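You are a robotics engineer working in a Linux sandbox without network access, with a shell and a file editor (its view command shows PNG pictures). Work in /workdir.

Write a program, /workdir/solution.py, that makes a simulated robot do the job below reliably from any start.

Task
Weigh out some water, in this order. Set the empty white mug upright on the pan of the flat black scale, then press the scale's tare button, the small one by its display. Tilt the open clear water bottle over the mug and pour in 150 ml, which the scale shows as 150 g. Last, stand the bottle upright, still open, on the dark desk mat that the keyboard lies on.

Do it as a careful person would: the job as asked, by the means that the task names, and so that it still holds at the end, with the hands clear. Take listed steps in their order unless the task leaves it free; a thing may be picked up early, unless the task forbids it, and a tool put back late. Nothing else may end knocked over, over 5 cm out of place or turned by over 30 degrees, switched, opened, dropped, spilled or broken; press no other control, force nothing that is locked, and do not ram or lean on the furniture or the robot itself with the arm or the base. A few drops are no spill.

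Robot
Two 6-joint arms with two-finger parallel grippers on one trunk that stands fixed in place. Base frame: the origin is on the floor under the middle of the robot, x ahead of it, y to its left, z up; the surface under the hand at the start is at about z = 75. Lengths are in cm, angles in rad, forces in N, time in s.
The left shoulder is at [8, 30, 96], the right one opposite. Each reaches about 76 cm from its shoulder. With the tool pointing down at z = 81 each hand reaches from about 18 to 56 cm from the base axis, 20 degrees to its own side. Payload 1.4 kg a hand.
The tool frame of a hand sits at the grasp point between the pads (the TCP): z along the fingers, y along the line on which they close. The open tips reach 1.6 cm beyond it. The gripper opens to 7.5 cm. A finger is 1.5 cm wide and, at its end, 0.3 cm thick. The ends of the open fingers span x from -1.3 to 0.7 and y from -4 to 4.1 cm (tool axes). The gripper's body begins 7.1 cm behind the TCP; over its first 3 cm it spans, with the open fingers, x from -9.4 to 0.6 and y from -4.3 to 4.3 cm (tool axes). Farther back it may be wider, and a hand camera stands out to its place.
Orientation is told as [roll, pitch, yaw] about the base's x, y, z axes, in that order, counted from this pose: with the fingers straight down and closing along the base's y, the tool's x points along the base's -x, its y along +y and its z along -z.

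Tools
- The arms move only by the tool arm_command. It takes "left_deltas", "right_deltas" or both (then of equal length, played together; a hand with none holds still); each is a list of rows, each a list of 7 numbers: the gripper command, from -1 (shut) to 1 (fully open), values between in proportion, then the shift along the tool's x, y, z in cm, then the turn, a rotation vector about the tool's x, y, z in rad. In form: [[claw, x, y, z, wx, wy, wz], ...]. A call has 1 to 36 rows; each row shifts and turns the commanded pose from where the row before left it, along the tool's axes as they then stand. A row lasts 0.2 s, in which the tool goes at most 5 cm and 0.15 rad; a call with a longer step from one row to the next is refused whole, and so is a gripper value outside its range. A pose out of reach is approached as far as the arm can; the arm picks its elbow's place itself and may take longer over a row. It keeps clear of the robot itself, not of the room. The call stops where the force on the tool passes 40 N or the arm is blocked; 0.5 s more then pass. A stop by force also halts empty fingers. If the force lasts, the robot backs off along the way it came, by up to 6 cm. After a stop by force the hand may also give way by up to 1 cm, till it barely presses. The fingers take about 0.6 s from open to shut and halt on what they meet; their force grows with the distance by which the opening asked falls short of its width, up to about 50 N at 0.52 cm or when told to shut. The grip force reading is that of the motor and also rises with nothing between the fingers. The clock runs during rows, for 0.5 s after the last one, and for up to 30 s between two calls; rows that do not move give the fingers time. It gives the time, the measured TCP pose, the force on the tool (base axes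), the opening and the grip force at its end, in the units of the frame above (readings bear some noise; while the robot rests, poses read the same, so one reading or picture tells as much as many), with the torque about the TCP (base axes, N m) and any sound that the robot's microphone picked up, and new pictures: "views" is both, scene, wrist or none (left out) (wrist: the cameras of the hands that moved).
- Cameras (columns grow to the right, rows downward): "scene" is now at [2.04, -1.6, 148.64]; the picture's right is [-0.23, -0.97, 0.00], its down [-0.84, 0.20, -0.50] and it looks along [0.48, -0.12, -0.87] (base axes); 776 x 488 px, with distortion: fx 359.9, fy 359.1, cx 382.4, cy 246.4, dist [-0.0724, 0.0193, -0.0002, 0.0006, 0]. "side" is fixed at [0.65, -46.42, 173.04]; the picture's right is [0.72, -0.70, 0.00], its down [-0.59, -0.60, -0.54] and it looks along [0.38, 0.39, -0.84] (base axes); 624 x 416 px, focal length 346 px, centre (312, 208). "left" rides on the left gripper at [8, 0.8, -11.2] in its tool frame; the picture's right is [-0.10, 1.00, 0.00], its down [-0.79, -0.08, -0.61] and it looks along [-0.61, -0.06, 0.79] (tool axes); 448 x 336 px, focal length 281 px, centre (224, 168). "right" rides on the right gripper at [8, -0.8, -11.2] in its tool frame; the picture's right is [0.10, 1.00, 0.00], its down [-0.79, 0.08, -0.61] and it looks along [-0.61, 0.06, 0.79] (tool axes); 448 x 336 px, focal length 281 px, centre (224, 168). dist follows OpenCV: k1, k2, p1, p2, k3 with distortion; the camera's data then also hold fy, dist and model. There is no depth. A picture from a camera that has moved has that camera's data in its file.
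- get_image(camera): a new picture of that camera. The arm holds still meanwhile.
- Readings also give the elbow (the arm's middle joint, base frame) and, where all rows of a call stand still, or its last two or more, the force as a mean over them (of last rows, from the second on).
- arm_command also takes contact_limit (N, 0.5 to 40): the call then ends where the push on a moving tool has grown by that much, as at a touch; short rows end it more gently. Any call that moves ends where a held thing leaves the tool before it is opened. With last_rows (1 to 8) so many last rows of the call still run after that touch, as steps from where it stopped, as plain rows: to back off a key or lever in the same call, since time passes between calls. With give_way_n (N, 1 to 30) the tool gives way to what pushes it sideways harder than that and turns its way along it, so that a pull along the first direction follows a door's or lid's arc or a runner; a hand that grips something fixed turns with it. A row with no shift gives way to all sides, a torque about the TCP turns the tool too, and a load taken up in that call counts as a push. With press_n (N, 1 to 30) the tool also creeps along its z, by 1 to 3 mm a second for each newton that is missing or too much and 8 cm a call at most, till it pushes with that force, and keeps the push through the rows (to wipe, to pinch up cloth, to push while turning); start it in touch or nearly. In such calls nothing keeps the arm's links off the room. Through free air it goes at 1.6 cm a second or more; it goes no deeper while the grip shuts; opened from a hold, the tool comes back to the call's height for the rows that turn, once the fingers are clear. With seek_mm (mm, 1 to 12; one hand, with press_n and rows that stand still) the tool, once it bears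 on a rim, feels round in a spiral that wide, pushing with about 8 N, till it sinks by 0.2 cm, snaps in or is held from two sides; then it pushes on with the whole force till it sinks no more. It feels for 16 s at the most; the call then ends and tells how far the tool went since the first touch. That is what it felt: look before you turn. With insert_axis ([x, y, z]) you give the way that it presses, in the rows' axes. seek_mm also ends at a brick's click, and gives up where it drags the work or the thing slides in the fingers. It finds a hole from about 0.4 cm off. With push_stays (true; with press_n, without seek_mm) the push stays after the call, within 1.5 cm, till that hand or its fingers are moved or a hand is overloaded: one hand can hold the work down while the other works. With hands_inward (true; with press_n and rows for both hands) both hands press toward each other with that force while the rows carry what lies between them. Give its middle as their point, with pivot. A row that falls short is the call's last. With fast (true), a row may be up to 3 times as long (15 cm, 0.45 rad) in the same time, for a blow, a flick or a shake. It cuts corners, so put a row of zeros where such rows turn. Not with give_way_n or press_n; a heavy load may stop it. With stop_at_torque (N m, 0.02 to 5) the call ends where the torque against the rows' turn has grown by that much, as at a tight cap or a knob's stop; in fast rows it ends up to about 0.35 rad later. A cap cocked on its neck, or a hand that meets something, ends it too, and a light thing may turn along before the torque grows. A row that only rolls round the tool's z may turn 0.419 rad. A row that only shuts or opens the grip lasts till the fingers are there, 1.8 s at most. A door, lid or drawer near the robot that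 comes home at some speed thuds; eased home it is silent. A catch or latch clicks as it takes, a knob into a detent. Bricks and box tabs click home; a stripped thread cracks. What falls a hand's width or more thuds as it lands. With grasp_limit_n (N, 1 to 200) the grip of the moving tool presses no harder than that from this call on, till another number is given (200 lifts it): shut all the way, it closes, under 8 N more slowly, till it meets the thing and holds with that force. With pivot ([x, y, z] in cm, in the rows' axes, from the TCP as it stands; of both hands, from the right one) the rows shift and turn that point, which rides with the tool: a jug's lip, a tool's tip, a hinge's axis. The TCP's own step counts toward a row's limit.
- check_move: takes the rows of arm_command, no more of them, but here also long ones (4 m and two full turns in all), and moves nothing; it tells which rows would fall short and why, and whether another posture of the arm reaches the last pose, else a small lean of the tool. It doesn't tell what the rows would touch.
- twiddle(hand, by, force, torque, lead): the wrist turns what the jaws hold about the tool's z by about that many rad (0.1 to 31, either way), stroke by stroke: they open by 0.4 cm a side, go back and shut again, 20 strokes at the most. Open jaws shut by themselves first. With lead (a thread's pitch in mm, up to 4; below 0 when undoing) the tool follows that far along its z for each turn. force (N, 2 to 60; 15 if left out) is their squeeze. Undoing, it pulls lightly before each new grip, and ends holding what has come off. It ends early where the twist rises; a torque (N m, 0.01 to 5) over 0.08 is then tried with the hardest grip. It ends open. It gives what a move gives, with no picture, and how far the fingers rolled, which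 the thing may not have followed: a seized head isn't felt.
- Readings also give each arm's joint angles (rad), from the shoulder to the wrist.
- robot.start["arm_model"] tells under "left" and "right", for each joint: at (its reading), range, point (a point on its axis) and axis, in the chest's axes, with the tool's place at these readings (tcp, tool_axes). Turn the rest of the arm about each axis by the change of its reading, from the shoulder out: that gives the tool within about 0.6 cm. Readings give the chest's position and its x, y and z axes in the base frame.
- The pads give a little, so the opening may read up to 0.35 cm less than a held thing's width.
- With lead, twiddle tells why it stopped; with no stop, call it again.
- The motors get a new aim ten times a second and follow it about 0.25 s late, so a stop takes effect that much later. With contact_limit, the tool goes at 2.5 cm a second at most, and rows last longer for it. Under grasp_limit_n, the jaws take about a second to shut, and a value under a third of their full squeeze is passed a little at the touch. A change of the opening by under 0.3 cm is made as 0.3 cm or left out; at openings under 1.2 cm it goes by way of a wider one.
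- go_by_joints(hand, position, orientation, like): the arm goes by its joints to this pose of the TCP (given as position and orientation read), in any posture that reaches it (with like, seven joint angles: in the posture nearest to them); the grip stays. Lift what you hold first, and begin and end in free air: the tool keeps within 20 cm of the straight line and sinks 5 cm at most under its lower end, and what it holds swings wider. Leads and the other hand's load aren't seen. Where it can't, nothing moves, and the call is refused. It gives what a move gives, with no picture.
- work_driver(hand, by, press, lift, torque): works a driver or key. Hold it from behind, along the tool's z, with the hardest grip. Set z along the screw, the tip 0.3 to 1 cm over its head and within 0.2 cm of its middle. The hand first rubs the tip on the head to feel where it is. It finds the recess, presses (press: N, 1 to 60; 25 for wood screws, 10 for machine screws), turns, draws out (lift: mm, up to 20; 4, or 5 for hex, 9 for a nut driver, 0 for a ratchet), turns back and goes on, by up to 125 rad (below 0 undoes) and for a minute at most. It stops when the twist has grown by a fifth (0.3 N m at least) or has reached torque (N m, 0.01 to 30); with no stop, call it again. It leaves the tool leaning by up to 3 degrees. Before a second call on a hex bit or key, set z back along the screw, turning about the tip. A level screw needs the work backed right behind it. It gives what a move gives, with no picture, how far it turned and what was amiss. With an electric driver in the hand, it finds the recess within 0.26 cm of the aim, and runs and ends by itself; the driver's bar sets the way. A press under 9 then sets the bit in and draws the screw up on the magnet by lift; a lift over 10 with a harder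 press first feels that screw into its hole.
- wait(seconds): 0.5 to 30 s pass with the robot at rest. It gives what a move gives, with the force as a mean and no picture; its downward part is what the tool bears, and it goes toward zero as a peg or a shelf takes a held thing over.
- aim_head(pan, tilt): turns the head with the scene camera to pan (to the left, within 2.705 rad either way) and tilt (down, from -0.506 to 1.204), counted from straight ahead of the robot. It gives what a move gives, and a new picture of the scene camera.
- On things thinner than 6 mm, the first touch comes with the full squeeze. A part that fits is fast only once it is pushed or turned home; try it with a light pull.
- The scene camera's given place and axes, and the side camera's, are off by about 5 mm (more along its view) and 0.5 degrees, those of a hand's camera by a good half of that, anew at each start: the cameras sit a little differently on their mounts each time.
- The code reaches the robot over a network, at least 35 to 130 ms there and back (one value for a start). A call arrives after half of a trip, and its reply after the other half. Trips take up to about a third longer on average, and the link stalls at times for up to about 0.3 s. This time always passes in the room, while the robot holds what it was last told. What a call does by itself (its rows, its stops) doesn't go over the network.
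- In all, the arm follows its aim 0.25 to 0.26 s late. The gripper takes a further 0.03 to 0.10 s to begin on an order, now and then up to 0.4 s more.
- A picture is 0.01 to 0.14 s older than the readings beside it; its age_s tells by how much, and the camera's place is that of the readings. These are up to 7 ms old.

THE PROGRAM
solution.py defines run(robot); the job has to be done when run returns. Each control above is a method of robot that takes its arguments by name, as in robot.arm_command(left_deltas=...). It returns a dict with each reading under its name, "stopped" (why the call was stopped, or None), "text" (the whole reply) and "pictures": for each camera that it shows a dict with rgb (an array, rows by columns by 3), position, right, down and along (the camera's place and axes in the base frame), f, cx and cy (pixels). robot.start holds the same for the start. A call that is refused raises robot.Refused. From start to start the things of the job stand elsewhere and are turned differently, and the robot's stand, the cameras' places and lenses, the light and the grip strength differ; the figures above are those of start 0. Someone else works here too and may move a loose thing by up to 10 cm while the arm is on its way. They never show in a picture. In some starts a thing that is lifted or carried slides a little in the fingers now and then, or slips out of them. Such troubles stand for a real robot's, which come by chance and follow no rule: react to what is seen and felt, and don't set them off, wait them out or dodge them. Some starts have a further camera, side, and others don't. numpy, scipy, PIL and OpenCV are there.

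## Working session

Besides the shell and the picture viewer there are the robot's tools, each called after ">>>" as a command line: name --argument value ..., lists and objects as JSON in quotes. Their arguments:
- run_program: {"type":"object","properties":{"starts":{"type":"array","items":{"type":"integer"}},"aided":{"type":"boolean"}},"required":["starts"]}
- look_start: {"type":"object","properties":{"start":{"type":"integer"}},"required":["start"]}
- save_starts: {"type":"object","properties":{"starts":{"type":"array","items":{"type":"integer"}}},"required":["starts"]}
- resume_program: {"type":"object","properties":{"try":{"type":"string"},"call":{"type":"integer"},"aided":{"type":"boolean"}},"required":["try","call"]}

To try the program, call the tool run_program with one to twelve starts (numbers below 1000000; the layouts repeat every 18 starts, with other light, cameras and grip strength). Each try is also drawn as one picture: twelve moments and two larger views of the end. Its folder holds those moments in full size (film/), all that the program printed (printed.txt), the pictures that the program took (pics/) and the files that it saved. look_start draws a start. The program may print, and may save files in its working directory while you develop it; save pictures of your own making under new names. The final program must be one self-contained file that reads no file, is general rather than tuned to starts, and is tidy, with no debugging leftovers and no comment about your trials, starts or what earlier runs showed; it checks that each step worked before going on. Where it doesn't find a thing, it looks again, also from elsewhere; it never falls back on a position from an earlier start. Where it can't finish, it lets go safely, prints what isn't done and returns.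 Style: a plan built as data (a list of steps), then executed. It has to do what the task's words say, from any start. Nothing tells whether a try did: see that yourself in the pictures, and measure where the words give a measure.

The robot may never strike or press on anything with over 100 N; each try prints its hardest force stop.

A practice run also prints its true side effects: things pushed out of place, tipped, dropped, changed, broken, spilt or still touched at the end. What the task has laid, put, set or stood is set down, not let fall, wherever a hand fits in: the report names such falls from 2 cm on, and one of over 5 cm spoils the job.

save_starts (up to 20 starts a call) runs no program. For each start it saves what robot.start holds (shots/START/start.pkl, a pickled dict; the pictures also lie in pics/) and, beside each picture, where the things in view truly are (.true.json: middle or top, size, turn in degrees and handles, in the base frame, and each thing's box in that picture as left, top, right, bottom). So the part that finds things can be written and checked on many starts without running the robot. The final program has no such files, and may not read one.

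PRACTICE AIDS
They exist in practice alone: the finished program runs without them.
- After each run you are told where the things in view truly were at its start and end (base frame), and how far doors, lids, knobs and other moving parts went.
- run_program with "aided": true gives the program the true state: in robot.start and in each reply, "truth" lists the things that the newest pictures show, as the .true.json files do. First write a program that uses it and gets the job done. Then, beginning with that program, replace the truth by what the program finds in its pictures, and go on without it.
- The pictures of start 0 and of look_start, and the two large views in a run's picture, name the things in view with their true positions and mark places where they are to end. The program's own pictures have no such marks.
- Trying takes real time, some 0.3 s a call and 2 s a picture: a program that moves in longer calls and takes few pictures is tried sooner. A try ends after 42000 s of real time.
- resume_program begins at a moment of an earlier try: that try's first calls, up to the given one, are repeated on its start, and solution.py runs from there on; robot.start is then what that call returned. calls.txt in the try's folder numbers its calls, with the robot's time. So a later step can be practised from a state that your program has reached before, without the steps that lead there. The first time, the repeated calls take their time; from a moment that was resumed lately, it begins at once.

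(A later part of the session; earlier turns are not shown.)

```bash
cd /workdir/dev; cat src/e_outline.py src/f_find.py
```

```text
# ---------------------------------------------------------------- outlines of things

@dataclass
class Line:
    """A line on a thing: an edge with more of `tone` on its left, or a stripe of `width`."""
    points: np.ndarray
    tone: str
    contrast: float
    width: float = 0.0
    either_side: bool = False

    def trace(self, view, points):
        """Where these points of it show, its left-hand normals there, and the pixels to a cm."""
        pixels = view.project(points)
        along = unit(np.gradient(pixels, axis=-2) + 1e-9)
        return pixels, along[..., ::-1] * (1, -1), view.focal[0] / np.maximum(view.depth(points), 2)

    def response(self, view, pixels, normals, scale, blur):
        """How much these pixels look like the line; 1 is as it should be."""
        image = view.tones[self.tone]
        across = normals * np.maximum(self.width * scale + 0.5 * blur, blur)[..., None]
        left, right = sample(image, pixels + across), sample(image, pixels - across)
        if self.width:
            return (sample(image, pixels) - np.maximum(left, right)) / self.contrast
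        return (abs(left - right) if self.either_side else left - right) / self.contrast


def arc(radius, z, middle, half, n):
    angles = np.asarray(middle)[..., None] + np.asarray(half)[..., None] * np.linspace(-1 + 1 / n, 1 - 1 / n, n)
    return np.stack([radius * np.cos(angles), radius * np.sin(angles), z + 0 * angles], -1)


def flanks(radius, low, high, facing, half, n):
    """The two sides of an upright cylinder as they show."""
    heights = np.linspace(low, high, n)[:, None] * UP
    return arc(radius, 0, facing + half, 0, 1) + heights, arc(radius, 0, facing - half, 0, 1) + heights[::-1]


def near_side(eye, radius):
    """Middle and half width of the part of an upright cylinder that faces the eye."""
    return np.arctan2(eye[..., 1], eye[..., 0]), np.arccos(np.minimum(radius / np.hypot(eye[..., 0], eye[..., 1]), 1))


def mug_shadow(eye, n=7):
    facing, half = near_side(eye, MUG_R)
    rounds = arc(MUG_R, MUG_H - 0.2, facing + np.pi, np.pi - half, 2 * n), arc(MUG_R - 0.15, 0.2, facing, half, n)
    return [Line(points, "light", 0.5) for points in (*rounds, *flanks(MUG_R, 1, MUG_H - 1, facing, half, n))]


def mug_outline(eye):
    facing, half = near_side(eye, MUG_R)
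    return [*mug_shadow(eye, 10), Line(arc(MUG_R - 0.5, MUG_H - 0.1, facing, -np.pi, 36), "light", 0.15),
            Line(arc(MUG_R - 0.05, MUG_H - 0.2, facing, half, 14), "light", 0.12)]


def ring_outline(eye):
    facing, _ = near_side(eye, RING_R)
    return [Line(arc(RING_R, RING_H, facing, 1.7, 14), "yellow", 0.22, 0.4),
            Line(arc(RING_R - 0.15, RING_H, facing + np.pi, 1.4, 7), "yellow", 0.22, 0.4)]


def label_outline(eye):
    facing, half = near_side(eye, BOTTLE_R)
    low, high = LABEL
    return [Line(arc(BOTTLE_R, low, facing, 0.85 * half, 14), "green", 0.22),
            Line(arc(BOTTLE_R, high, facing, -0.85 * half, 10), "light", 0.25),
            *(Line(p, "green", 0.2) for p in flanks(BOTTLE_R, low + 0.15, low + 0.4, facing, half, 3)),
            *(Line(p, "light", 0.35, either_side=True) for p in flanks(BOTTLE_R, low + 0.8, high - 0.3, facing, half, 7))]


def bottle_outline(eye):
    return ring_outline(eye) + label_outline(eye)


def segment(a, b, n):
    return np.linspace(a, b, 2 * n + 1)[1::2]


def panel_outline(eye):
    """The scale's display and the T on its tare button."""
    corners = DISPLAY + np.array([(1, 1, 0), (-1, 1, 0), (-1, -1, 0), (1, -1, 0), (1, 1, 0)]) * (*DISPLAY_SIZE, 0) / 2
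    sides = [Line(segment(a, b, n), "light", 0.6) for a, b, n in zip(corners, corners[1:], (7, 12, 7, 12))]
    strokes = ((0.36, -0.35, 0), (0.36, 0.35, 0)), ((0.2, 0, 0), (-0.45, 0, 0))
    return sides + [Line(BUTTON + segment(a, b, 4), "light", 0.4, 0.22) for a, b in strokes]


def scale_outline(eye):
    return [*panel_outline(eye), Line(LOGO + segment((0, -2, 0), (0, 2, 0), 8), "light", 0.3, 0.6)]


def likeness(view, lines, pose, shifts=((0, 0, 0),), blur=1.5):
    """For each shift of the thing: how well its lines show, and how much of them is in sight."""
    values, seen = [], []
    for line in lines:
        points = apply(pose, line.points) + np.asarray(shifts)[:, None]
        pixels, normals, scale = line.trace(view, points)
        values.append(np.clip(line.response(view, pixels, normals, scale, blur), -0.5, 1))
        seen.append(view.shows(points, pixels))
    values, seen = np.hstack(values), np.hstack(seen)
    return (values * seen).sum(1) / np.maximum(seen.sum(1), 1), seen.mean(1)


def lines_of(outline, view, pose):
    return outline(apply(np.linalg.inv(pose), view.eye))


def search(view, outline, pose, reach, depths=(-2, -1, 0, 1, 2), count=4):
    """The shifts of a thing, within `reach` across the line of sight, that fit the picture best."""
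    lines = lines_of(outline, view, pose)
    middle = apply(pose, np.vstack([line.points for line in lines]).mean(0))
    ray, step = unit(middle - view.eye), 3.5 * max(view.depth(middle), 8) / view.focal[0]
    right = unit(np.cross(view.pose[:3, 1], ray))
    ticks = np.arange(-(reach // step), reach // step + 1) * step
    grid = np.stack(np.meshgrid(ticks, ticks, depths, indexing="ij"), -1)
    shifts = grid.reshape(-1, 3) @ np.array([right, np.cross(ray, right), ray])
    value, seen = likeness(view, lines, pose, shifts, 3.0)
    score = ((value - 0.2) * seen - 0.01 * np.linalg.norm(shifts, axis=1)).reshape(grid.shape[:3])
    peaks = np.flatnonzero(score == ndimage.maximum_filter(score, 3))
    return shifts[peaks[np.argsort(-score.flat[peaks])[:count]]]


def refine(view, outline, pose, spread, shift=(0, 0, 0)):
    """Draw the lines onto the picture.  `spread` is how far `pose` may be off: cm along and rad about each axis."""
    pivot = apply(pose, np.vstack([line.points for line in lines_of(outline, view, pose)]).mean(0))

    def moved(x):
        return frame(turn(x[3:]), pivot + x[:3]) @ shifted(pose, -pivot)

    x, prior = np.concatenate([shift, np.zeros(3)]), np.diag(1 / np.square(spread))
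    for reach in (6, 4, 3, 2):
        now, offsets, rows = moved(x), np.arange(-reach, reach + 0.1, 0.25)[:, None], []
        nudged = [moved(x + 1e-3 * axis) for axis in np.eye(6)]
        for line in lines_of(outline, view, now):
            points = apply(now, line.points)
            pixels, normals, scale = line.trace(view, points)
            response = line.response(view, pixels + offsets[..., None] * normals, normals, scale, 1.2)
            best = np.argmax(response * np.exp(-0.4 * (offsets / reach) ** 2), 0)
            weight = np.clip(response[best, np.arange(len(best))], 0, 1) * (abs(offsets[best, 0]) < reach)
            slopes = [((view.project(apply(p, line.points)) - pixels) * normals).sum(1) / 1e-3 for p in nudged]
            rows.append(np.column_stack([*slopes, offsets[best, 0], weight * view.shows(points, pixels)]))
        rows = np.vstack(rows)
        slopes, gaps, step = rows[:, :6], rows[:, 6], np.zeros(6)
        for _ in range(5):
            weights = 0.4 * rows[:, 7] / (1 + ((gaps - slopes @ step) / (0.35 * reach)) ** 2)
            step = np.linalg.solve(slopes.T * weights @ slopes + prior, slopes.T @ (weights * gaps) - prior @ x)
        x = x + step
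    return moved(x)


def locate(view, outline, pose, reach=4.0, spread=(2, 2, 2, 0.06, 0.06, 0.06), depths=(-2, -1, 0, 1, 2)):
    """Find a thing near `pose` in a close picture: (its pose, how well it shows from 0 to 1)."""
    def quality(found):
        value, seen = likeness(view, lines_of(outline, view, found), found)
        return float(value[0] * min(1, 0.4 + seen[0]) * (seen[0] > 0.25))

    fits = [refine(view, outline, pose, spread, shift) for shift in search(view, outline, pose, reach, depths)]
    best = max(fits, key=quality)
    return best, quality(best)


# ---------------------------------------------------------------- finding things on the desk

CELL = 0.35
DESK = np.stack(np.meshgrid(np.arange(-8, 95, CELL), np.arange(-75, 75, CELL), [0], indexing="ij"), -1)[:, :, 0]


def ramp(value, low, high):
    return np.clip((value - low) / (high - low), 0, 1)


def mug_score(view, feet):
    """How much speaks for a mug at each of these places."""
    score = np.zeros(len(feet))
    white, pixels = view.tones["white"], view.project(feet + MUG_H * UP)
    bright = sample(cv2.dilate(white, np.ones((35, 35))), pixels) > max(110, 1.4 * np.median(white))
    bright &= (view.depth(feet) > 10) & view.inside(pixels)
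    value, seen = likeness(view, mug_shadow(view.eye - feet[bright]), np.eye(4), feet[bright], 1.8)
    score[bright] = ramp(value, 0.3, 1) * seen
    return score


def bottle_score(view, feet):
    """The same for the bottle: a yellow ring, with a hole if seen from above, or else with a label below it."""
    score, yellow = np.zeros(len(feet)), view.tones["yellow"]
    yellow = cv2.dilate(yellow - cv2.GaussianBlur(yellow, (0, 0), 12), np.ones((7, 7)))
    likely = view.shows(feet + RING_H * UP) & (sample(yellow, view.project(feet + RING_H * UP)) > 0.07)
    feet = feet[likely]
    rings = (feet + RING_H * UP)[:, None]
    on, facing = rings + circle(0, RING_R - 0.15, 12), rings + circle(0, 2.9, 12) @ view.pose[:3, :3].T
    ring, beside = np.percentile(view.at("yellow", on), 30, 1), np.percentile(view.at("yellow", facing), 70, 1)
    hole = ramp((ring - view.at("yellow", rings[:, 0])) / np.maximum(ring - beside, 0.05), 0.15, 0.6)
    hole *= ramp(view.at("grey", on).mean(1) / (view.at("grey", rings[:, 0]) + 1), 0.85, 1.05)
    band = feet[:, None] + arc(BOTTLE_R, LABEL[0] + 0.4, near_side(view.eye - feet, BOTTLE_R)[0], 1.0, 9)
    green = view.at("green", band).mean(1) - view.at("green", band - 2.5 * UP).mean(1)
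    label = ramp(likeness(view, label_outline(view.eye - feet), np.eye(4), feet, 1.8)[0], 0.1, 0.5) + ramp(green, 0.01, 0.1)
    steep = ramp(unit(view.eye - feet)[:, 2], np.sin(np.radians(55)), np.sin(np.radians(72)))
    score[likely] = ramp(ring - beside, 0.03, 0.14) * (0.15 + 0.85 * np.maximum(steep * hole, label / 2))
    return score


def find_standing(views, score, z=DESK_Z, near=None):
    """Where the pictures agree best that a round thing stands: (foot, evidence)."""
    feet = DESK + z * UP
    wanted = np.linalg.norm((feet - near)[..., :2], axis=-1) < 16 if near is not None else feet[..., 0] < 80
    total = np.zeros(wanted.shape)
    for view in views:
        values = np.zeros(wanted.shape)
        values[wanted] = score(view, feet[wanted])
        total += 0.85 * ndimage.grey_dilation(values, size=view.play) + 0.15 * values
    best = np.unravel_index(np.argmax(ndimage.gaussian_filter(total, 1.0)), total.shape)
    return feet[best], float(total[best])


def find_handle(views, poses):
    """The bearing of the mug's handle; `poses` is where the mug shows in each picture."""
    bearings = np.radians(np.arange(0, 360, 6))
    bow = np.array([(5.0, 7.9), (6.0, 7.6), (6.8, 6.8), (7.2, 5.6), (6.9, 4.4), (6.1, 3.3), (5.0, 2.6)])
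    total = 0
    for view, pose in zip(views, poses):
        foot = pose[:3, 3]
        points = foot + np.stack([arc(r, z, bearings, 0, 1)[:, 0] for r, z in bow], 1)
        body = view.project(np.vstack([circle(foot + z * UP, MUG_R + 0.5, 24) for z in (0, MUG_H)]))
        covered = cv2.fillConvexPoly(np.zeros(view.rgb.shape[:2], np.float32), cv2.convexHull(body.round().astype(np.int32)), 1)
        clear = view.shows(points) & (sample(covered, view.project(points)) < 0.5)
        grey = view.at("grey", points)
        beside = np.minimum(np.roll(grey, 3, 0), np.roll(grey, -3, 0))
        white, ground = np.median(view.tones["grey"][covered > 0]), np.median(grey)
        like = ramp(grey - np.maximum(beside, ground), 0, 0.5 * max(white - ground, 30))
        total = total + ((like - 0.3) * clear).mean(1)
    return bearings[np.argmax(ndimage.gaussian_filter1d(total, 1.0, mode="wrap"))]


def from_above(view, z):
    """The log of the brightness all over the level z, and where that is in sight."""
    points = DESK + z * UP
    return np.log(view.at("white", points) + 10), view.shows(points).astype(np.float32)


def patch(image, x, y, length, width):
    """At each cell, the mean over a patch that lies (x, y) cm off it."""
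    mean = cv2.blur(image, (max(1, round(width / CELL)), max(1, round(length / CELL))))
    return np.roll(mean, (-round(x / CELL), -round(y / CELL)), (0, 1))


def find_flat(views, score, z, yaws, near=None):
    """Where the pictures agree best that a flat thing lies: (pose, evidence)."""
    layers = [from_above(view, z) for view in views]
    middle, size = (np.array([42.0, 0, 0]), 460) if near is None else (near, 230)
    best = None, -np.inf
    for yaw in yaws:
        axes = turn(yaw * UP)[:2, :2]
        origin = middle[:2] - axes @ (size / 2 * CELL * np.ones(2))
        warp = np.column_stack([axes[::-1, ::-1], ((origin - DESK[0, 0, :2]) / CELL)[::-1]])
        total = 0
        for view, layer in zip(views, layers):
            values = score(*(cv2.warpAffine(image, warp, (size, size), flags=cv2.INTER_LINEAR | cv2.WARP_INVERSE_MAP) for image in layer))
            total = total + 0.8 * cv2.dilate(values, np.ones((view.play, view.play))) + 0.2 * values
        cell = np.unravel_index(np.argmax(total), total.shape)
        if total[cell] > best[1]:
            best = frame(turn(yaw * UP), at_height(origin + axes @ cell * CELL, z)), float(total[cell])
    return best


def display_score(light, seen):
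    """A bright field with a mark in it, dark all round, with the T on its right and the plain pan beyond."""
    length, width = DISPLAY_SIZE
    ends = [patch(light, 0, side * (width / 2 - 0.7), length - 0.5, 0.7) for side in (-1, 1)]
    around = [patch(light, x * (length / 2 + 0.7), y * width / 4, 0.7, width / 2) for x in (-1, 1) for y in (-1, 1)]
    around += [patch(light, 0, side * (width / 2 + 0.7), length, 0.7) for side in (-1, 1)]
    field = ramp(np.minimum(*ends) - np.maximum.reduce(around), 0.1, 0.7)
    x, y, _ = BUTTON - DISPLAY
    mark = ramp(patch(light, x, y, 1.0, 1.0) - patch(light, x, -y, 1.0, 1.0), 0, 0.3)
    detail = light - cv2.GaussianBlur(light, (0, 0), 3)
    logo = ramp(patch(cv2.dilate(detail, np.ones((3, 1))), LOGO[0] - DISPLAY[0], 0, 0, 5), 0.03, 0.3)
    plain = ramp(patch(abs(detail), 8, 0, 9, 12), 0.05, 0.015)
    return field * (0.3 + 0.25 * mark + 0.2 * logo + 0.25 * plain) * (patch(seen, 0, 0, length + 2, width + 2) > 0.9)


def mat_score(light, seen):
    """The light seam round the mat."""
    total, weight = 0, 0
    for axis in (0, 1):
        seam = light - np.maximum(np.roll(light, 3, axis), np.roll(light, -3, axis))
        seam = cv2.dilate(np.clip(seam / 0.15, -0.3, 1), np.ones((2, 2))) * cv2.erode(seen, np.ones((7, 7)))
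        for side in (-1, 1):
            offset, size = [0, 0], [m - 4 for m in MAT_SIZE]
            offset[axis], size[axis] = side * (MAT_SIZE[axis] / 2 - 0.2), 0
            total = total + np.sqrt(ramp(patch(seam - 0.15 * seen, *offset, *size), 0, 0.7))
    return total / 4


def find_scale(views):
    """The pose of the middle of the pan, x pointing away from the display: (pose, evidence)."""
    z = DESK_Z + SCALE_H
    display, evidence = find_flat(views, display_score, z, np.radians(np.arange(-180, 180, 7.5)))
    fits = [locate(view, scale_outline, display @ frame(origin=-DISPLAY), 1.5, (2, 2, 0.05, 0.002, 0.002, 0.2), (0,)) for view in views]
    return level(max(fits, key=lambda fit: fit[1])[0], z), evidence


def find_mat(views):
    z = DESK_Z + MAT_H
    rough, _ = find_flat(views, mat_score, z, np.radians(np.arange(-90, 90, 2)))
    return find_flat(views, mat_score, z, bearing(rough[:3, 0]) + np.radians(np.arange(-2, 2.1, 0.5)), rough[:3, 3])
```

```bash
cd /workdir/dev; cat src/f_read.py src/g_plan.py
```

```text
# ---------------------------------------------------------------- reading the display

# The pen strokes of each sign, as x, y, x, y, ... in hundredths of the font's size.
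GLYPHS = {
    "0": [(28, 66, 13, 57, 8, 34, 13, 12, 28, 3, 43, 12, 47, 34, 43, 57, 28, 66)],
    "1": [(30, 66, 30, 4), (28, 65, 12, 54), (11, 4, 47, 4)],
    "2": [(10, 53, 16, 63, 28, 66, 41, 62, 45, 50, 38, 37, 18, 19, 9, 5), (9, 4, 47, 4)],
    "3": [(10, 54, 16, 63, 28, 66, 40, 62, 44, 51, 37, 39, 24, 36), (24, 36, 40, 32, 47, 19, 41, 7, 28, 3, 14, 7, 9, 15)],
    "4": [(39, 3, 39, 65), (38, 65, 6, 20), (6, 19, 50, 19)],
    "5": [(45, 65, 15, 65), (15, 65, 12, 36), (13, 37, 28, 42, 42, 36, 47, 23, 41, 8, 27, 3, 14, 7, 9, 14)],
    "6": [(45, 58, 40, 64, 30, 66, 16, 59, 10, 35, 14, 11, 29, 3, 42, 9, 47, 22, 42, 36, 30, 41, 17, 36, 11, 27)],
    "7": [(8, 65, 47, 65), (47, 63, 33, 39, 25, 19, 22, 3)],
    "8": [(28, 36, 15, 41, 11, 52, 16, 63, 28, 66, 40, 63, 45, 52, 41, 41, 28, 36),
          (28, 36, 13, 31, 9, 19, 14, 7, 28, 3, 42, 7, 47, 19, 43, 31, 28, 36)],
    "9": [(11, 11, 16, 5, 26, 3, 40, 10, 46, 34, 42, 58, 27, 66, 14, 60, 9, 47, 14, 33, 26, 28, 39, 33, 45, 42)],
    "g": [(44, 34, 38, 45, 26, 48, 13, 42, 9, 25, 13, 7, 25, 1, 38, 5, 44, 16), (45, 48, 45, 0),
          (45, 0, 40, -15, 27, -19, 16, -16, 11, -11)],
    "-": [(8, 26, 26, 26)],
    " ": [],
}
ADVANCE = {" ": 29.7, "-": 33.3}
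DOTS, FIELD = 12, (68, 26)                  # the straightened display: dots to a cm, columns and rows
NUMBERS = np.arange(-30, 560)


@cache
def stroke_points(sign):
    strokes = [np.reshape(stroke, (-1, 2)) for stroke in GLYPHS[sign]]
    return [CubicSpline(np.arange(len(s)), s)(np.linspace(0, len(s) - 1, 6 * len(s))) for s in strokes]


@cache
def typeset():
    """Each of NUMBERS as the display would show it."""
    fine, pages = 6, []
    for number in NUMBERS:
        text = f"{number} g"
        lefts = np.cumsum([0] + [ADVANCE.get(sign, 55.6) for sign in text])
        size = min(2.21, 513 / lefts[-1]) / 100 * DOTS * fine
        page = np.zeros((FIELD[1] * fine, FIELD[0] * fine), np.uint8)
        for sign, left in zip(text, lefts):
            for points in stroke_points(sign):
                dots = (points + (left - 1 - lefts[-1] / 2, -23.5)) * (size, -0.93 * size) + np.array(FIELD) * fine / 2 - 0.5
                cv2.polylines(page, [np.int32(16 * dots)], False, 255, round(8.5 * size), cv2.LINE_AA, 4)
        pages.append(cv2.resize(page, FIELD, interpolation=cv2.INTER_AREA))
    return np.array(pages, np.float32)


def standardised(pages):
    """Pages without their shading, as rows of length 1."""
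    pages = pages - ndimage.gaussian_filter(pages, (0, 9, 4))
    return unit(pages.reshape(len(pages), -1) + 1e-9).astype(np.float32)


class Reader:
    """Reads the display in the pictures of a camera that stays where it is."""

    def __init__(self, view, scale):
        self.scale = scale
        corner = view.project(self.dots()[13:15, 34:36])
        to_dots = np.linalg.inv(np.column_stack([corner[0, 1] - corner[0, 0], corner[1, 0] - corner[0, 0]]))
        offsets = np.stack(np.meshgrid(np.arange(-6, 7), np.arange(-6, 7)), -1)
        self.patterns = []
        for blur in (0.75, 1.25):
            kernel = np.exp(-0.5 * np.square(offsets @ np.linalg.inv(to_dots * blur).T).sum(-1))
            self.patterns.append(standardised(np.array([cv2.filter2D(page, -1, kernel) for page in typeset()])))

    def dots(self, margin=0):
        across, down = np.meshgrid(*((np.arange(-margin, n + margin) - (n - 1) / 2) / DOTS for n in FIELD))
        return apply(self.scale, DISPLAY - np.stack([down, across, 0 * down], -1))

    def read(self, view):
        """The number shown and how well it matches, from 0 to 1."""
        grey = sample(view.rgb.mean(2, dtype=np.float32), view.project(self.dots(2)), cv2.INTER_CUBIC)
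        paper = cv2.GaussianBlur(cv2.morphologyEx(grey, cv2.MORPH_CLOSE, np.ones((9, 9))), (0, 0), 1.5)
        ink = np.maximum(1 - grey / (paper + 1), 0)
        ink /= ndimage.gaussian_filter1d(ndimage.maximum_filter1d(ink[4:-4].max(0), 15), 4) + 0.12
        pages = [cv2.getRectSubPix(ink, FIELD, ((ink.shape[1] - 1) / 2 + x, (ink.shape[0] - 1) / 2 + y))
                 for x in np.arange(-1.5, 1.6, 0.75) for y in np.arange(-1.5, 1.6, 0.75)]
        pages = standardised(np.array(pages))
        match = np.max([(patterns @ pages.T).max(1) for patterns in self.patterns], 0)
        self.match = match
        return int(NUMBERS[np.argmax(match)]), float(match.max())

# ---------------------------------------------------------------- choosing poses

CLUTTER_Z = DESK_Z + 1.8                    # top of the flat things that lie about
PINCH = np.array([-1.2, 0, -0.85])          # the point of the fingers that meets the mug's rim
TIP = np.array([-0.3, 0, 1.6])
PINCH_OPENING = 4.2
LIFT = 3.4
TILTS = np.radians([0, 12, 24, 36, 48, 56, 64, 72, 80, 88, 96, 102])


def merit(space, poses, roomy=3.0):
    """Ease of each row of poses: 1 or more if it is roomy, below 0 if it is not to be tried."""
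    poses = np.asarray(poses)
    q = space.arm.joints(poses).reshape(len(poses), -1, 6)
    value = (space.arm.slack(q.reshape(-1, 6)).reshape(q.shape[:2]).min(1) - MIN_SLACK) / 0.2
    for k in np.array_split(np.flatnonzero(value > 0), 1 + (value > 0).sum() * q.shape[1] // 200):
        if len(k):
            gap = space.clearance(q[k].reshape(-1, 6)).reshape(len(k), -1).min(1)
            value[k] = np.minimum(value[k], (gap - 0.15 * roomy) / (0.85 * roomy))
    return np.minimum(value, 1 + 0.1 * (value - 1))


def sight_gap(eye, points, centres, radii):
    """By how much the lines of sight from `eye` to the points miss all of the balls."""
    lines = np.asarray(points, float) - eye
    along = np.clip(lines @ (centres - eye).T / (lines * lines).sum(-1)[..., None], 0, 1)
    misses = np.linalg.norm(along[..., None] * lines[..., None, :] - (centres - eye), axis=-1) - radii
    return misses.min(-1)


@dataclass
class Mug:
    foot: np.ndarray
    handle: float

    @property
    def rim(self):
        return self.foot + MUG_H * UP

    @property
    def columns(self):
        return [(self.foot, MUG_R, self.rim[2]), (self.foot + 5.7 * heading(self.handle), 2.0, self.rim[2] - 0.5)]

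    @property
    def balls(self):
        return np.array([[*(self.foot + h * UP), MUG_R] for h in (3.9, 7.0)]
                        + [[*(self.foot + 5.7 * heading(self.handle) + 5.5 * UP), 2.6]])


def bottle_columns(foot):
    return [(foot, BOTTLE_R, foot[2] + 15), (foot, 2.6, foot[2] + 17.5), (foot, 1.8, foot[2] + BOTTLE_H)]


def balls_in(pose, balls):
    """Balls of the base frame as the tool at `pose` sees them."""
    return np.column_stack([apply(np.linalg.inv(pose), balls[:, :3]), balls[:, 3]])


@dataclass
class MugGrip:
    """A pinch of the mug's wall from above, `side` round from its handle."""
    side: float
    facing: float
    dip: float

    def pose(self, mug):
        where = mug.handle + self.side
        return tool_pose(tool_axes(where + self.facing, self.dip), PINCH, mug.rim + (MUG_R - 0.25) * heading(where))


def plan_mug(space, mug, scale):
    """The best pinch for this arm, and how the mug is to stand on the pan: (merit, grip, goal)."""
    grips = [MugGrip(*g) for g in itertools.product(np.radians(np.arange(60, 301, 15)), (-np.pi / 2, np.pi / 2),
                                                   np.radians([70, 82, 58]))]
    picks = merit(space, [[shifted(g.pose(mug), h * UP) for h in (0, 7)] for g in grips])
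    options = [(g, pick, Mug(scale[:3, 3], mug.handle + spin), spin) for g, pick in zip(grips, picks) if pick > 0
               for spin in np.radians(np.arange(-105, 106, 15))]
    if not options:
        return -1, None, None
    puts = merit(space, [[shifted(g.pose(goal), h * UP) for h in (0, 6)] for g, _, goal, _ in options])
    aside = bearing(scale[:3, 0]) - 0.3
    scores = [min(pick, put) - 0.1 * abs(spin) - 0.6 * abs(g.dip - np.radians(70))
              - 0.15 * max(0, 1.6 - abs(wrap(g.side))) - 0.25 * max(0, abs(wrap(goal.handle - aside)) - 1.2)
              if put > 0 else -9 for (g, pick, goal, spin), put in zip(options, puts)]
    k = int(np.argmax(scores))
    return min(options[k][1], puts[k]), options[k][0], options[k][2]


def plan_press(space, button):
    """The best axes for the shut fingers on the button: (merit, axes)."""
    options = list(itertools.product(np.radians(np.arange(-180, 180, 10)), np.radians([80, 70, 60])))
    values = merit(space, [[tool_pose(tool_axes(*o), TIP, button + h * UP) for h in (0, 3, 6)] for o in options], 4)
    k = int(np.argmax(np.where(values > 0, values - [0.4 * abs(o[1] - 1.3) for o in options], -9)))
    return values[k], tool_axes(*options[k])


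@dataclass
class BottleGrip:
    """A grip round the bottle, `height` above its foot, with the fingers `dip` below the horizon."""
    dip: float
    height: float
    depth: float = 0.3

    def point(self, height):
        """The point of the bottle's axis at this height, in the tool frame."""
        return np.array([0, 0, -self.depth]) + tool_axes(0, self.dip)[2] * (height - self.height)

    def pose(self, foot, yaw):
        return tool_pose(tool_axes(yaw, self.dip), self.point(0), foot)

    @property
    def balls(self):
        heights = (3.2, 5.5, 8, 10.5, 13, 15, 16.7, 18.3, 20)
        return np.array([[*self.point(h), np.interp(h, *BOTTLE_SIDE) + 0.25 * (h > 4)] for h in heights])

    @property
    def shape(self):
        return np.vstack([hand_balls(2 * BOTTLE_R), self.balls])


BOTTLE_GRIPS = [BottleGrip(np.radians(dip), height) for dip, height in ((21, 8.8), (25, 8.4), (15, 10.2), (25, 9.8))]


@dataclass
class Approach:
    """The way of the open hand to a grip on the bottle, rising by `slope` as it backs off."""
    grip: BottleGrip
    yaw: float
    slope: float

    def pose(self, foot, back=0.0):
        return shifted(self.grip.pose(foot, self.yaw), back * (self.slope * UP - heading(self.yaw)))


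def plan_approach(space, grip, foot, facing):
    """The best approach to a bottle that stands at `foot`: (merit, approach)."""
    options = [Approach(grip, yaw, slope) for yaw in np.radians(np.arange(-180, 180, 5)) for slope in (0.15, 0.5, 1.0)]
    values = merit(space, [[o.pose(foot, back) for back in (0, 2.5, 5, 7.5)] + [shifted(o.pose(foot), LIFT * UP)]
                           for o in options], 2.5)
    cost = np.array([0.12 * abs(wrap(o.yaw - facing)) + 0.25 * o.slope for o in options])
    k = int(np.argmax(np.where(values > 0, values - cost, -9)))
    return values[k], options[k]


@dataclass
class Pour:
    """The bottle tips towards `toward`; upright, the fingers point `twist` round from there."""
    grip: BottleGrip
    toward: float
    twist: float
    mouths: np.ndarray = None       # where the mouth is at each of TILTS, from the middle of the mug's rim

    def __post_init__(self):
        mouths, shape, mouth = [], self.grip.shape, self.grip.point(BOTTLE_H)
        for tilt in TILTS:
            back = np.interp(np.degrees(tilt), (0, 48, 64, 90), (10.5, 1.5, 1.0, 1.2))
            centres = (shape[:, :3] - mouth) @ self.axes(tilt).T - back * heading(self.toward)
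            side = np.maximum(np.linalg.norm(centres[:, :2], axis=1) - MUG_R, 0)
            reach = shape[:, 3] + 1.9
            over_mug = (np.sqrt(np.maximum(reach ** 2 - side ** 2, 0)) - centres[:, 2])[side < reach]
            over_pan = shape[:, 3] + 2.4 - MUG_H - centres[:, 2]
            mouths.append(max(*over_mug, *over_pan) * UP - back * heading(self.toward))
        self.mouths = np.array(mouths)

    def axes(self, tilt):
        return turn(tilt * heading(self.toward + np.pi / 2)) @ tool_axes(self.toward + self.twist, self.grip.dip)

    def mouth(self, rim, tilt):
        return rim + np.array([np.interp(tilt, TILTS, values) for values in self.mouths.T])

    def pose(self, rim, tilt):
        return tool_pose(self.axes(tilt), self.grip.point(BOTTLE_H), self.mouth(rim, tilt))


def plan_pour(space, grip, mug, scale):
    """The best way to tip the bottle over the mug, best from the side away from the display: (merit, pour)."""
    options = [Pour(grip, toward, twist) for toward in np.radians(np.arange(-180, 180, 10))
               for twist in np.radians([45, 60, 75, -45, -60, -75])]
    values = merit(space, [[o.pose(mug.rim, tilt) for tilt in TILTS] for o in options], 1.8)
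    cost = np.array([0.5 * max(0, np.cos(o.toward - bearing(scale[:3, 0])) + 0.2)
                     + 0.4 * abs(abs(o.twist) - np.radians(68)) for o in options])
    k = int(np.argmax(np.where(values > 0, values - cost, -9)))
    return values[k], options[k]


def plan_look(hand, space, targets, distances, elevations, blocks=None, also=None):
    """Poses, the best first, from which the hand's camera sees all targets past its own fingers.

    It stands off from the first target by `distances` and `elevations` (each a range), `blocks` are
    balls that may hide them, and `also` adds to the score of each place of the camera."""
    rng, n = np.random.default_rng(1), 12000
    targets = np.asarray(targets, float)
    away, elevation = rng.uniform(*distances, n), rng.uniform(*np.radians(elevations), n)
    eyes = targets[0] + away[:, None] * Kinematics.ray(rng.uniform(-np.pi, np.pi, n), np.pi / 2 - elevation)
    along = unit(unit(targets - eyes[:, None]).mean(1) + rng.normal(0, 0.2, (n, 3)))
    right = unit(np.cross(UP, along))
    right = unit(right + np.tan(rng.uniform(-1.2, 1.2, (n, 1))) * np.cross(along, right))
    cameras = np.tile(np.eye(4), (n, 1, 1))
    cameras[:, :3, :3], cameras[:, :3, 3] = np.stack([right, np.cross(along, right), along], -1), eyes
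    poses = cameras @ np.linalg.inv(hand.camera)
    seen = (targets - eyes[:, None]) @ cameras[:, :3, :3]
    border = (np.array([0.67, 0.53]) - abs(np.arctan2(seen[..., :2], seen[..., 2:]))).min((1, 2))
    keep = (border > 0.03) & (space.arm.slack(space.arm.joints(poses)) > 0.12)
    poses, eyes, border, seen = poses[keep], eyes[keep], border[keep], seen[keep]
    fingers = space.carried[:-4]
    past = sight_gap(hand.camera[:3, 3], apply(hand.camera, seen), fingers[:, :3], fingers[:, 3]).min(1) / 15
    score = np.minimum(np.minimum(border, past) / 0.12, 1)
    if blocks is not None:
        gaps = [sight_gap(eye, targets, blocks[:, :3], blocks[:, 3]).min() for eye in eyes]
        score = np.minimum(score, np.array(gaps) / 1.5)
    poses, eyes, score = poses[score > 0], eyes[score > 0], score[score > 0]
    if not len(poses):
        return []
    ease = merit(space, poses[:, None], 4.5)
    total = np.minimum(score, ease) - 0.04 * abs(space.arm.joints(poses) - hand.q).max(1) + (also(eyes) if also else 0)
    return [poses[k] for k in np.argsort(-total) if ease[k] > 0.25]


def circle(centre, radius, n=8):
    return centre + radius * Kinematics.ray(np.arange(n) * 2 * np.pi / n, np.full(n, np.pi / 2))


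def display_corners(scale):
    return apply(scale, DISPLAY + np.array([(1, 1, 0), (1, -1, 0), (-1, -1, 0), (-1, 1, 0)]) * (*DISPLAY_SIZE, 0) / 2)


def plan_watch(hand, columns, scale, mug, pour, pourer):
    """Poses from which the free hand sees the display and the bottle's mouth over the mug."""
    tipped = [pour.pose(mug.rim, tilt) for tilt in np.radians([0, 25, 50, 70, 90])]
    centres, radii = pourer.arm.balls(pourer.arm.joints(tipped), pour.grip.shape)
    space = hand.space(columns, hand_balls(7.5), CLUTTER_Z)
    space.others = centres.reshape(1, -1, 3), np.tile(radii, len(tipped))
    blocks = np.column_stack([centres[2:, :-5].reshape(-1, 3), np.tile(radii[:-5] - 0.6, 3)])
    display, mouth = apply(scale, DISPLAY), pour.mouth(mug.rim, 1.2)

    def good_light(eyes):
        hidden = np.array([sight_gap(eye, display_corners(scale), mug.balls[:, :3], mug.balls[:, 3]).min() for eye in eyes])
        return -0.04 * np.linalg.norm(eyes - display, axis=1) + 2 * np.minimum(hidden - 1.5, 0)

    targets = [display, *display_corners(scale), mug.rim, mouth - 1.5 * heading(pour.toward), mouth]
    return plan_look(hand, space, targets, (20, 32), (53, 72), blocks, good_light)
```

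```bash
cd /workdir/dev; cat exp2.py devtools.py lib.py mock.py t3.py; ls /workdir/runs /workdir/shots
```

```text
def run(robot):
    try: go(robot)
    except Exception: log(traceback.format_exc()); print("FAILED",traceback.format_exc()[-420:])
def go(robot):
    rig=Rig(robot); L,R=rig.hands['left'],rig.hands['right']
    def st(tag,h): log(tag,rig.reading['time_s'],h.pose[:3,3],'F',h.read('wrist_force'),'w',h.width,h.read('grasp_force'),rig.reading['stopped'])
    def tr(n):
        t=true(rig,n); log("   true",n,t and [t[k] for k in("centre","yaw","tilt","foot_top_z")]); return t
    t=true(rig,'parts scale pan'); scale=frame(turn(UP*np.radians(t['yaw']+90)),t['top'])
    m=true(rig,'mug'); mug=Mug(at_height(m['centre'],75),np.radians(m['yaw'])); bot=at_height(true(rig,'water bottle')['centre'],75)
    L.rise(); R.rise()
    for h,s in((L,1),(R,-1)): h.travel(h.arm.poses([s*.9,-.45,1.5,1.3,0,0])[0],h.space(floor=97))
    rig.tag='parked'; rig.look('scene'); rig.look('side')
    v,g,goal=plan_mug(R.space(bottle_columns(bot),hand_balls(4.2),CLUTTER_Z),mug,scale)
    R.opening=PINCH_OPENING; cols=bottle_columns(bot)
    R.travel(shifted(g.pose(mug),7*UP),R.space(cols+mug.columns,floor=CLUTTER_Z)); rig.tag='mug7'; rig.look('right')
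    R.line(shifted(g.pose(mug),4*UP)); rig.tag='mug4'; rig.look('right')
    R.line(g.pose(mug)); st('at mug',R); rig.tag='mug0'; rig.look('right')
    R.grip(0); st('shut',R); P=R.pose; R.load=balls_in(P,mug.balls); rig.look('right'); tr('mug')
    R.line(shifted(P,LIFT*UP),.4); st('lifted',R); rig.tag='muglift'; rig.look('right'); tr('mug')
    G=g.pose(goal); R.carry(shifted(G,1.6*UP),R.space(cols),.6); st('over',R); rig.look('right'); tr('mug')
    R.follow(between(R.pose,shifted(G,-.3*UP)),.25,contact_limit=10); st('down',R)
    R.grip(PINCH_OPENING); R.load=None; rig.look('right'); tr('mug')
    R.line(shifted(R.pose,7*UP),within=1); rig.tag='mugput'; rig.look('right'); m=tr('mug'); mug=goal if hasattr(robot,'reply') else Mug(at_height(m['centre'],76.8),np.radians(m['yaw']))
    cols+=mug.columns; R.opening=0; btn=apply(scale,BUTTON); v,A=plan_press(R.space(cols,hand_balls(0),70),btn)
    R.travel(tool_pose(A,TIP,btn+5*UP),R.space(cols,floor=CLUTTER_Z)); rig.tag='btn5'; rig.look('right')
    R.line(tool_pose(A,TIP,btn+1.5*UP)); rig.tag='btn1.5'; rig.look('right'); st('hover',R)
    R.follow(between(R.pose,tool_pose(A,TIP,btn-.9*UP)),.25,contact_limit=14); st('pressed',R); log(apply(R.pose,TIP)); rig.tag='btn0'; rig.look('right'); log(true(rig,'parts scale tare button'))
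    R.line(tool_pose(A,TIP,btn+5*UP),within=1); rig.tag='btn5'; rig.look('right')
    grip=BOTTLE_GRIPS[0]; R.opening=7.5
    sp=Space(L.arm,grip.shape,mug.columns,floor=CLUTTER_Z); v,pour=plan_pour(sp,grip,mug,scale)
    t=time.process_time(); W=plan_watch(R,cols,scale,mug,pour,L); log('watch',len(W),time.process_time()-t,W[0])
    R.travel(W[0],R.space(cols,hand_balls(7.5),CLUTTER_Z)); rig.tag='watch'; rig.look('right'); bot=at_height(tr('water bottle')['centre'],75) if true(rig,'water bottle') else bot
    v,ap=plan_approach(L.space(mug.columns),grip,bot,pour.toward+pour.twist)
    L.travel(ap.pose(bot,7.5),L.space(bottle_columns(bot)+mug.columns)); rig.tag='bot7.5'; rig.look('left'); tr('water bottle')
    L.line(ap.pose(bot,4.2),.4); rig.tag='bot4.2'; rig.look('left')
    L.line(ap.pose(bot,2),.3); rig.tag='bot2'; rig.look('left')
    L.line(ap.pose(bot),.3); rig.tag='bot0'; rig.look('left'); tr('water bottle'); st('at bottle',L)
    L.grip(0,grasp_limit_n=25); st('shut',L); rig.tag='botshut'; rig.look('left'); tr('water bottle'); L.load=grip.balls
    L.line(shifted(ap.pose(bot),LIFT*UP),.3); st('lifted',L); rig.tag='botlift'; rig.look('left'); tr('water bottle')
    L.carry(pour.pose(mug.rim,0),L.space(mug.columns),.5); st('ready',L); rig.tag='ready'; rig.look('left'); tr('water bottle')
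    L.move([pour.pose(mug.rim,a) for a in np.radians(np.arange(4,49,4))],.5,.3); rig.tag='tilt48'
    for c in('left','right','scene','side'): rig.look(c)
    tr('water bottle'); st('48',L); last=pour.pose(mug.rim,np.radians(48))
    for a in (52,55,58,61,64,67,70,72,74,76,78,80,82):
        nxt=pour.pose(mug.rim,np.radians(a)); L.send([difference(last,nxt)]); last=nxt; rig.tag=f'tilt{a}'
        up=L.pose[:3,:3]@tool_axes(0,grip.dip)[2]
        for k in range(1 if a<64 else 3):
            rig.look('right'); t=true(rig,'water bottle'); log(a,np.degrees(np.arccos(up[2])).round(2),_n[0],rig.reading['time_s'],t and t['tilt'])
            if a>=64 and k<2: rig.wait(.5 if k==0 else 1.5)
    for c in('left','scene','side'): rig.look(c)
    L.move([pour.pose(mug.rim,a) for a in np.radians(np.arange(80,-1,-4))],.5,.5); rig.tag='back'; rig.look('right'); rig.look('left')
    spot=apply(scale,(13,27,-1.5)); v,ap=plan_approach(L.space(mug.columns,hand_balls(7.5)),grip,spot,pour.toward+pour.twist)
    L.carry(shifted(ap.pose(spot),2.5*UP),L.space(mug.columns),.5); st('over',L)
    L.follow(between(L.pose,shifted(ap.pose(spot),-.4*UP)),.25,contact_limit=10); st('down',L); rig.tag='stood'; rig.look('left'); tr('water bottle')
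    L.grip(7.5); L.load=None; rig.look('left'); tr('water bottle')
    L.line(ap.pose(spot,8),.3,1); rig.look('left'); tr('water bottle'); rig.look('scene'); rig.look('side')

# ---- development only
import pickle, sys, time, traceback
np.set_printoptions(precision=2,suppress=True,linewidth=200)
_log=open('log.txt','w'); _n=[0]
def log(*a): print(*a,file=_log,flush=True)
_call=Rig.call
def _logged(self,tool,**k):
    r=_call(self,tool,**k); _n[0]+=1
    if r.get('pictures'):
        d={a:b for a,b in self.reading.items() if a not in('arm_model',)}; d['tag']=getattr(self,'tag','')
        pickle.dump(d,open(f"shot_{_n[0]:03d}_{'_'.join(r['pictures'])}.pkl",'wb'))
    if r.get('stopped') or 'reach' in r['text'] or 'sound' in r['text'] or 'heard' in r['text']:
        log('   call',_n[0],tool,r.get('stopped'),[l for l in r['text'].split('\n') if not any(l.startswith(p) for p in('left_','right_','chest','time','head','left joints','right joints'))])
    return r
Rig.call=_logged
def true(rig,name):
    for t in rig.reading.get('truth',[]):
        if t['name']==name: return t
def cam_in_tool(hand,picture):
    return np.linalg.inv(hand.pose)@View(picture).pose
import glob as _g
for _f in sorted(_g.glob('/workdir/dev/src/*.py')): exec(compile(open(_f).read(),_f,'exec'))
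import geo
np.set_printoptions(precision=2,suppress=True,linewidth=200)
import pickle, glob, os, sys, time
def shots(run,cam=None):
    out=[]
    for f in sorted(glob.glob(f'/workdir/runs/{run}*/shot_*.pkl')):
        d=pickle.load(open(f,'rb')); d['file']=f
        if cam is None or cam in d['pictures']: out.append(d)
    return out
def tile(ims,cols,out='m1.png'):
    ims=[np.dstack([i]*3) if i.ndim==2 else i for i in ims]
    h=max(i.shape[0] for i in ims); w=max(i.shape[1] for i in ims); rows=(len(ims)+cols-1)//cols
    M=np.zeros((rows*h,cols*w,3),np.uint8)
    for k,i in enumerate(ims): M[k//cols*h:k//cols*h+i.shape[0],k%cols*w:k%cols*w+i.shape[1]]=i
    cv2.imwrite('/workdir/dev/'+out,M[...,::-1])
def plane(view,o,a,b,ra,rb,k,grid=True,gamma=.7):
    A,B=np.meshgrid(np.arange(*ra,1/k),np.arange(*rb,1/k)); im=cv2.remap(view.rgb,view.project(np.array(o)+A[...,None]*a+B[...,None]*b).astype(np.float32),None,cv2.INTER_CUBIC)
    im=(255*(im/255.)**gamma).astype(np.uint8)
    if grid:
        for i in range(int(np.ceil(ra[0])),int(ra[1])+1):
            for j in range(int(np.ceil(rb[0])),int(rb[1])+1):
                cv2.circle(im,(int(round((i-ra[0])*k)),int(round((j-rb[0])*k))),2 if i%5==0 and j%5==0 else 0,(255,0,0) if i or j else (0,255,0),-1)
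    return im

_rig=[]
def view_of(d,cam):
    "View of a saved shot or start, with the robot's balls"
    if not _rig: _rig.append(Rig(type('F',(),{'start':geo.start(1)})))
    rig=_rig[0]; rig.reading.update({k:v for k,v in d.items() if k!='pictures'})
    return View(d['pictures'][cam],rig.balls())
def layout(s):
    T=geo.truth(s); t=T['parts scale pan']; scale=frame(turn(UP*np.radians(t['yaw']+90)),t['top'])
    def c(n): return at_height(T[n]['centre'],75) if n in T else None
    return scale,(Mug(c('mug')-1.9*heading(np.radians(T['mug']['yaw'])),np.radians(T['mug']['yaw'])) if 'mug' in T else None),c('water bottle')
def overlay(view,outline,pose,k=2,box=None,gamma=.75):
    im=cv2.resize((255*(view.rgb/255.)**gamma).astype(np.uint8),None,fx=k,fy=k,interpolation=cv2.INTER_CUBIC); U=[]
    for o,P in zip(*((outline,pose) if isinstance(outline,list) else ([outline],[pose]))):
        for l in o(apply(np.linalg.inv(P),view.eye)):
            X=apply(P,l.points); u=view.project(X); U.append(u)
            for p,s in zip((u+.5)*k-.5,view.shows(X)): cv2.circle(im,(int(round(p[0])),int(round(p[1]))),1,(255,0,0) if s else (0,0,255),-1)
    if box:
        c=(np.vstack(U).min(0)+np.vstack(U).max(0))/2*k; im=cv2.getRectSubPix(im,box,(float(round(c[0])+.5),float(round(c[1])+.5)))
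    return im

def tp(d,n):
    for t in d.get('truth',[]):
        if t['name']==n: return t
def shot(run,n): return pickle.load(open(glob.glob(f'/workdir/runs/{run}*/shot_{n:03d}_*.pkl')[0],'rb'))
# kinematic stand-in for the robot: catches coding and planning faults before a real try
import sys, os, importlib.util, numpy as np, geo
from scipy.spatial.transform import Rotation as Rot
class Mock:
    class Refused(Exception): pass
    def __init__(s,n):
        s.start=geo.start(n); s.start['truth']=list(geo.truth(n).values()); s.T={h:geo.pose(s.start,h) for h in('left','right')}; s.w={'left':7.5,'right':7.5}; s.t=0; s.n=0
    def reply(s):
        r={'stopped':None,'text':'','time_s':s.t}; s.n+=1
        for h,T in s.T.items():
            r[h+'_position']=list(T[:3,3]); r[h+'_orientation']=list(Rot.from_matrix(T[:3,:3]@geo.R0).as_euler('xyz')); r[h+'_gripper_width']=s.w[h]
        return r
    def arm_command(s,**k):
        for h in s.T:
            for row in k.get(h+'_deltas',[]):
                assert np.linalg.norm(row[1:4])<=5 and np.linalg.norm(row[4:])<=.15*(3 if k.get('fast') else 1),row
                D=np.eye(4); D[:3,:3]=Rot.from_rotvec(row[4:]).as_matrix(); D[:3,3]=row[1:4]; s.T[h]=s.T[h]@D; s.w[h]=(row[0]+1)*3.75; s.t+=.2
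        s.t+=.6; return s.reply()
    def wait(s,seconds): s.t+=seconds; return s.reply()
    def get_image(s,camera): return {'stopped':None,'text':'','pictures':{camera:s.start['pictures'][camera]}}
if __name__=='__main__':
    os.makedirs('/tmp/mock',exist_ok=True); os.chdir('/tmp/mock')
    spec=importlib.util.spec_from_file_location('solution','/workdir/solution.py'); m=importlib.util.module_from_spec(spec); sys.modules['solution']=m; spec.loader.exec_module(m)
    for n in map(int,sys.argv[1:]):
        r=Mock(n); m.run(r); print(n,'calls',r.n,'t',round(r.t))
from lib import *
import json
def layout(s):
    T=geo.truth(s); t=T['parts scale pan']; scale=frame(turn(UP*np.radians(t['yaw']+90)),t['top'])
    def c(n): x=T[n]; return np.array(x.get('centre',x.get('middle',x.get('top'))))
    return scale,Mug(at_height(c('mug'),75),np.radians(T['mug']['yaw'])),at_height(c('water bottle'),75)
@dataclass
class G2(BottleGrip):
    flip: int=0
    def ax(self,yaw): return tool_axes(yaw,self.dip)@turn(UP*np.pi*self.flip)
    def point(self,h): return np.array([0,0,-self.depth])+self.ax(0)[2]*(h-self.height)
    def pose(self,foot,yaw): return tool_pose(self.ax(yaw),self.point(0),foot)
class P2(Pour):
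    def axes(self,tilt): return turn(tilt*heading(self.toward+np.pi/2))@self.grip.ax(self.toward+self.twist)
if __name__=='__main__':
  for s in (1,4,10):
    st=geo.start(s); rig=Rig(type('F',(),{'start':st})); L=rig.hands['left']; scale,mug,bot=layout(s); m=Mug(scale[:3,3],0.)
    print('start',s,scale[:3,3],bot)
    for g in (G2(np.radians(21),8.8),G2(np.radians(20),9.5,flip=1),G2(np.radians(28),9.,flip=1)):
        sp=Space(L.arm,g.shape,m.columns[:1],floor=CLUTTER_Z); tow=np.arange(-180,180,15)
        print(' grip',g); print('   tw '+''.join(f'{t:5d}' for t in tow))
        for tw in (-110,-90,-70,-45,-20,0,20,35,45,60,75,90,110):
            O=[P2(g,np.radians(t),np.radians(tw)) for t in tow]
            v=merit(sp,[[o.pose(m.rim,t) for t in TILTS] for o in O],1.8)
            if (v>0).any(): print(f'  {tw:4d}'+''.join(f'{x:5.1f}' if x>0 else '    .' for x in v),O[0].mouths[8:10,2])
        sp=Space(L.arm,hand_balls(7.5),mug.columns,floor=75)
        v=merit(sp,[[shifted(g.pose(bot,np.radians(y)),b*(.3*UP-heading(np.radians(y)))) for b in(0,4,7.5)] for y in tow],2.5); print('  pick'+''.join(f'{x:5.1f}' if x>0 else '    .' for x in v))
/workdir/runs:
002_start10
004_start1
005_start4
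006_start1
007_start1
008_start1

/workdir/shots:
0
1
10
11
12
13
14
15
16
17
18
19
2
20
21
22
23
24
25
26
27
28
29
3
30
31
32
33
34
35
4
5
6
7
8
9
```

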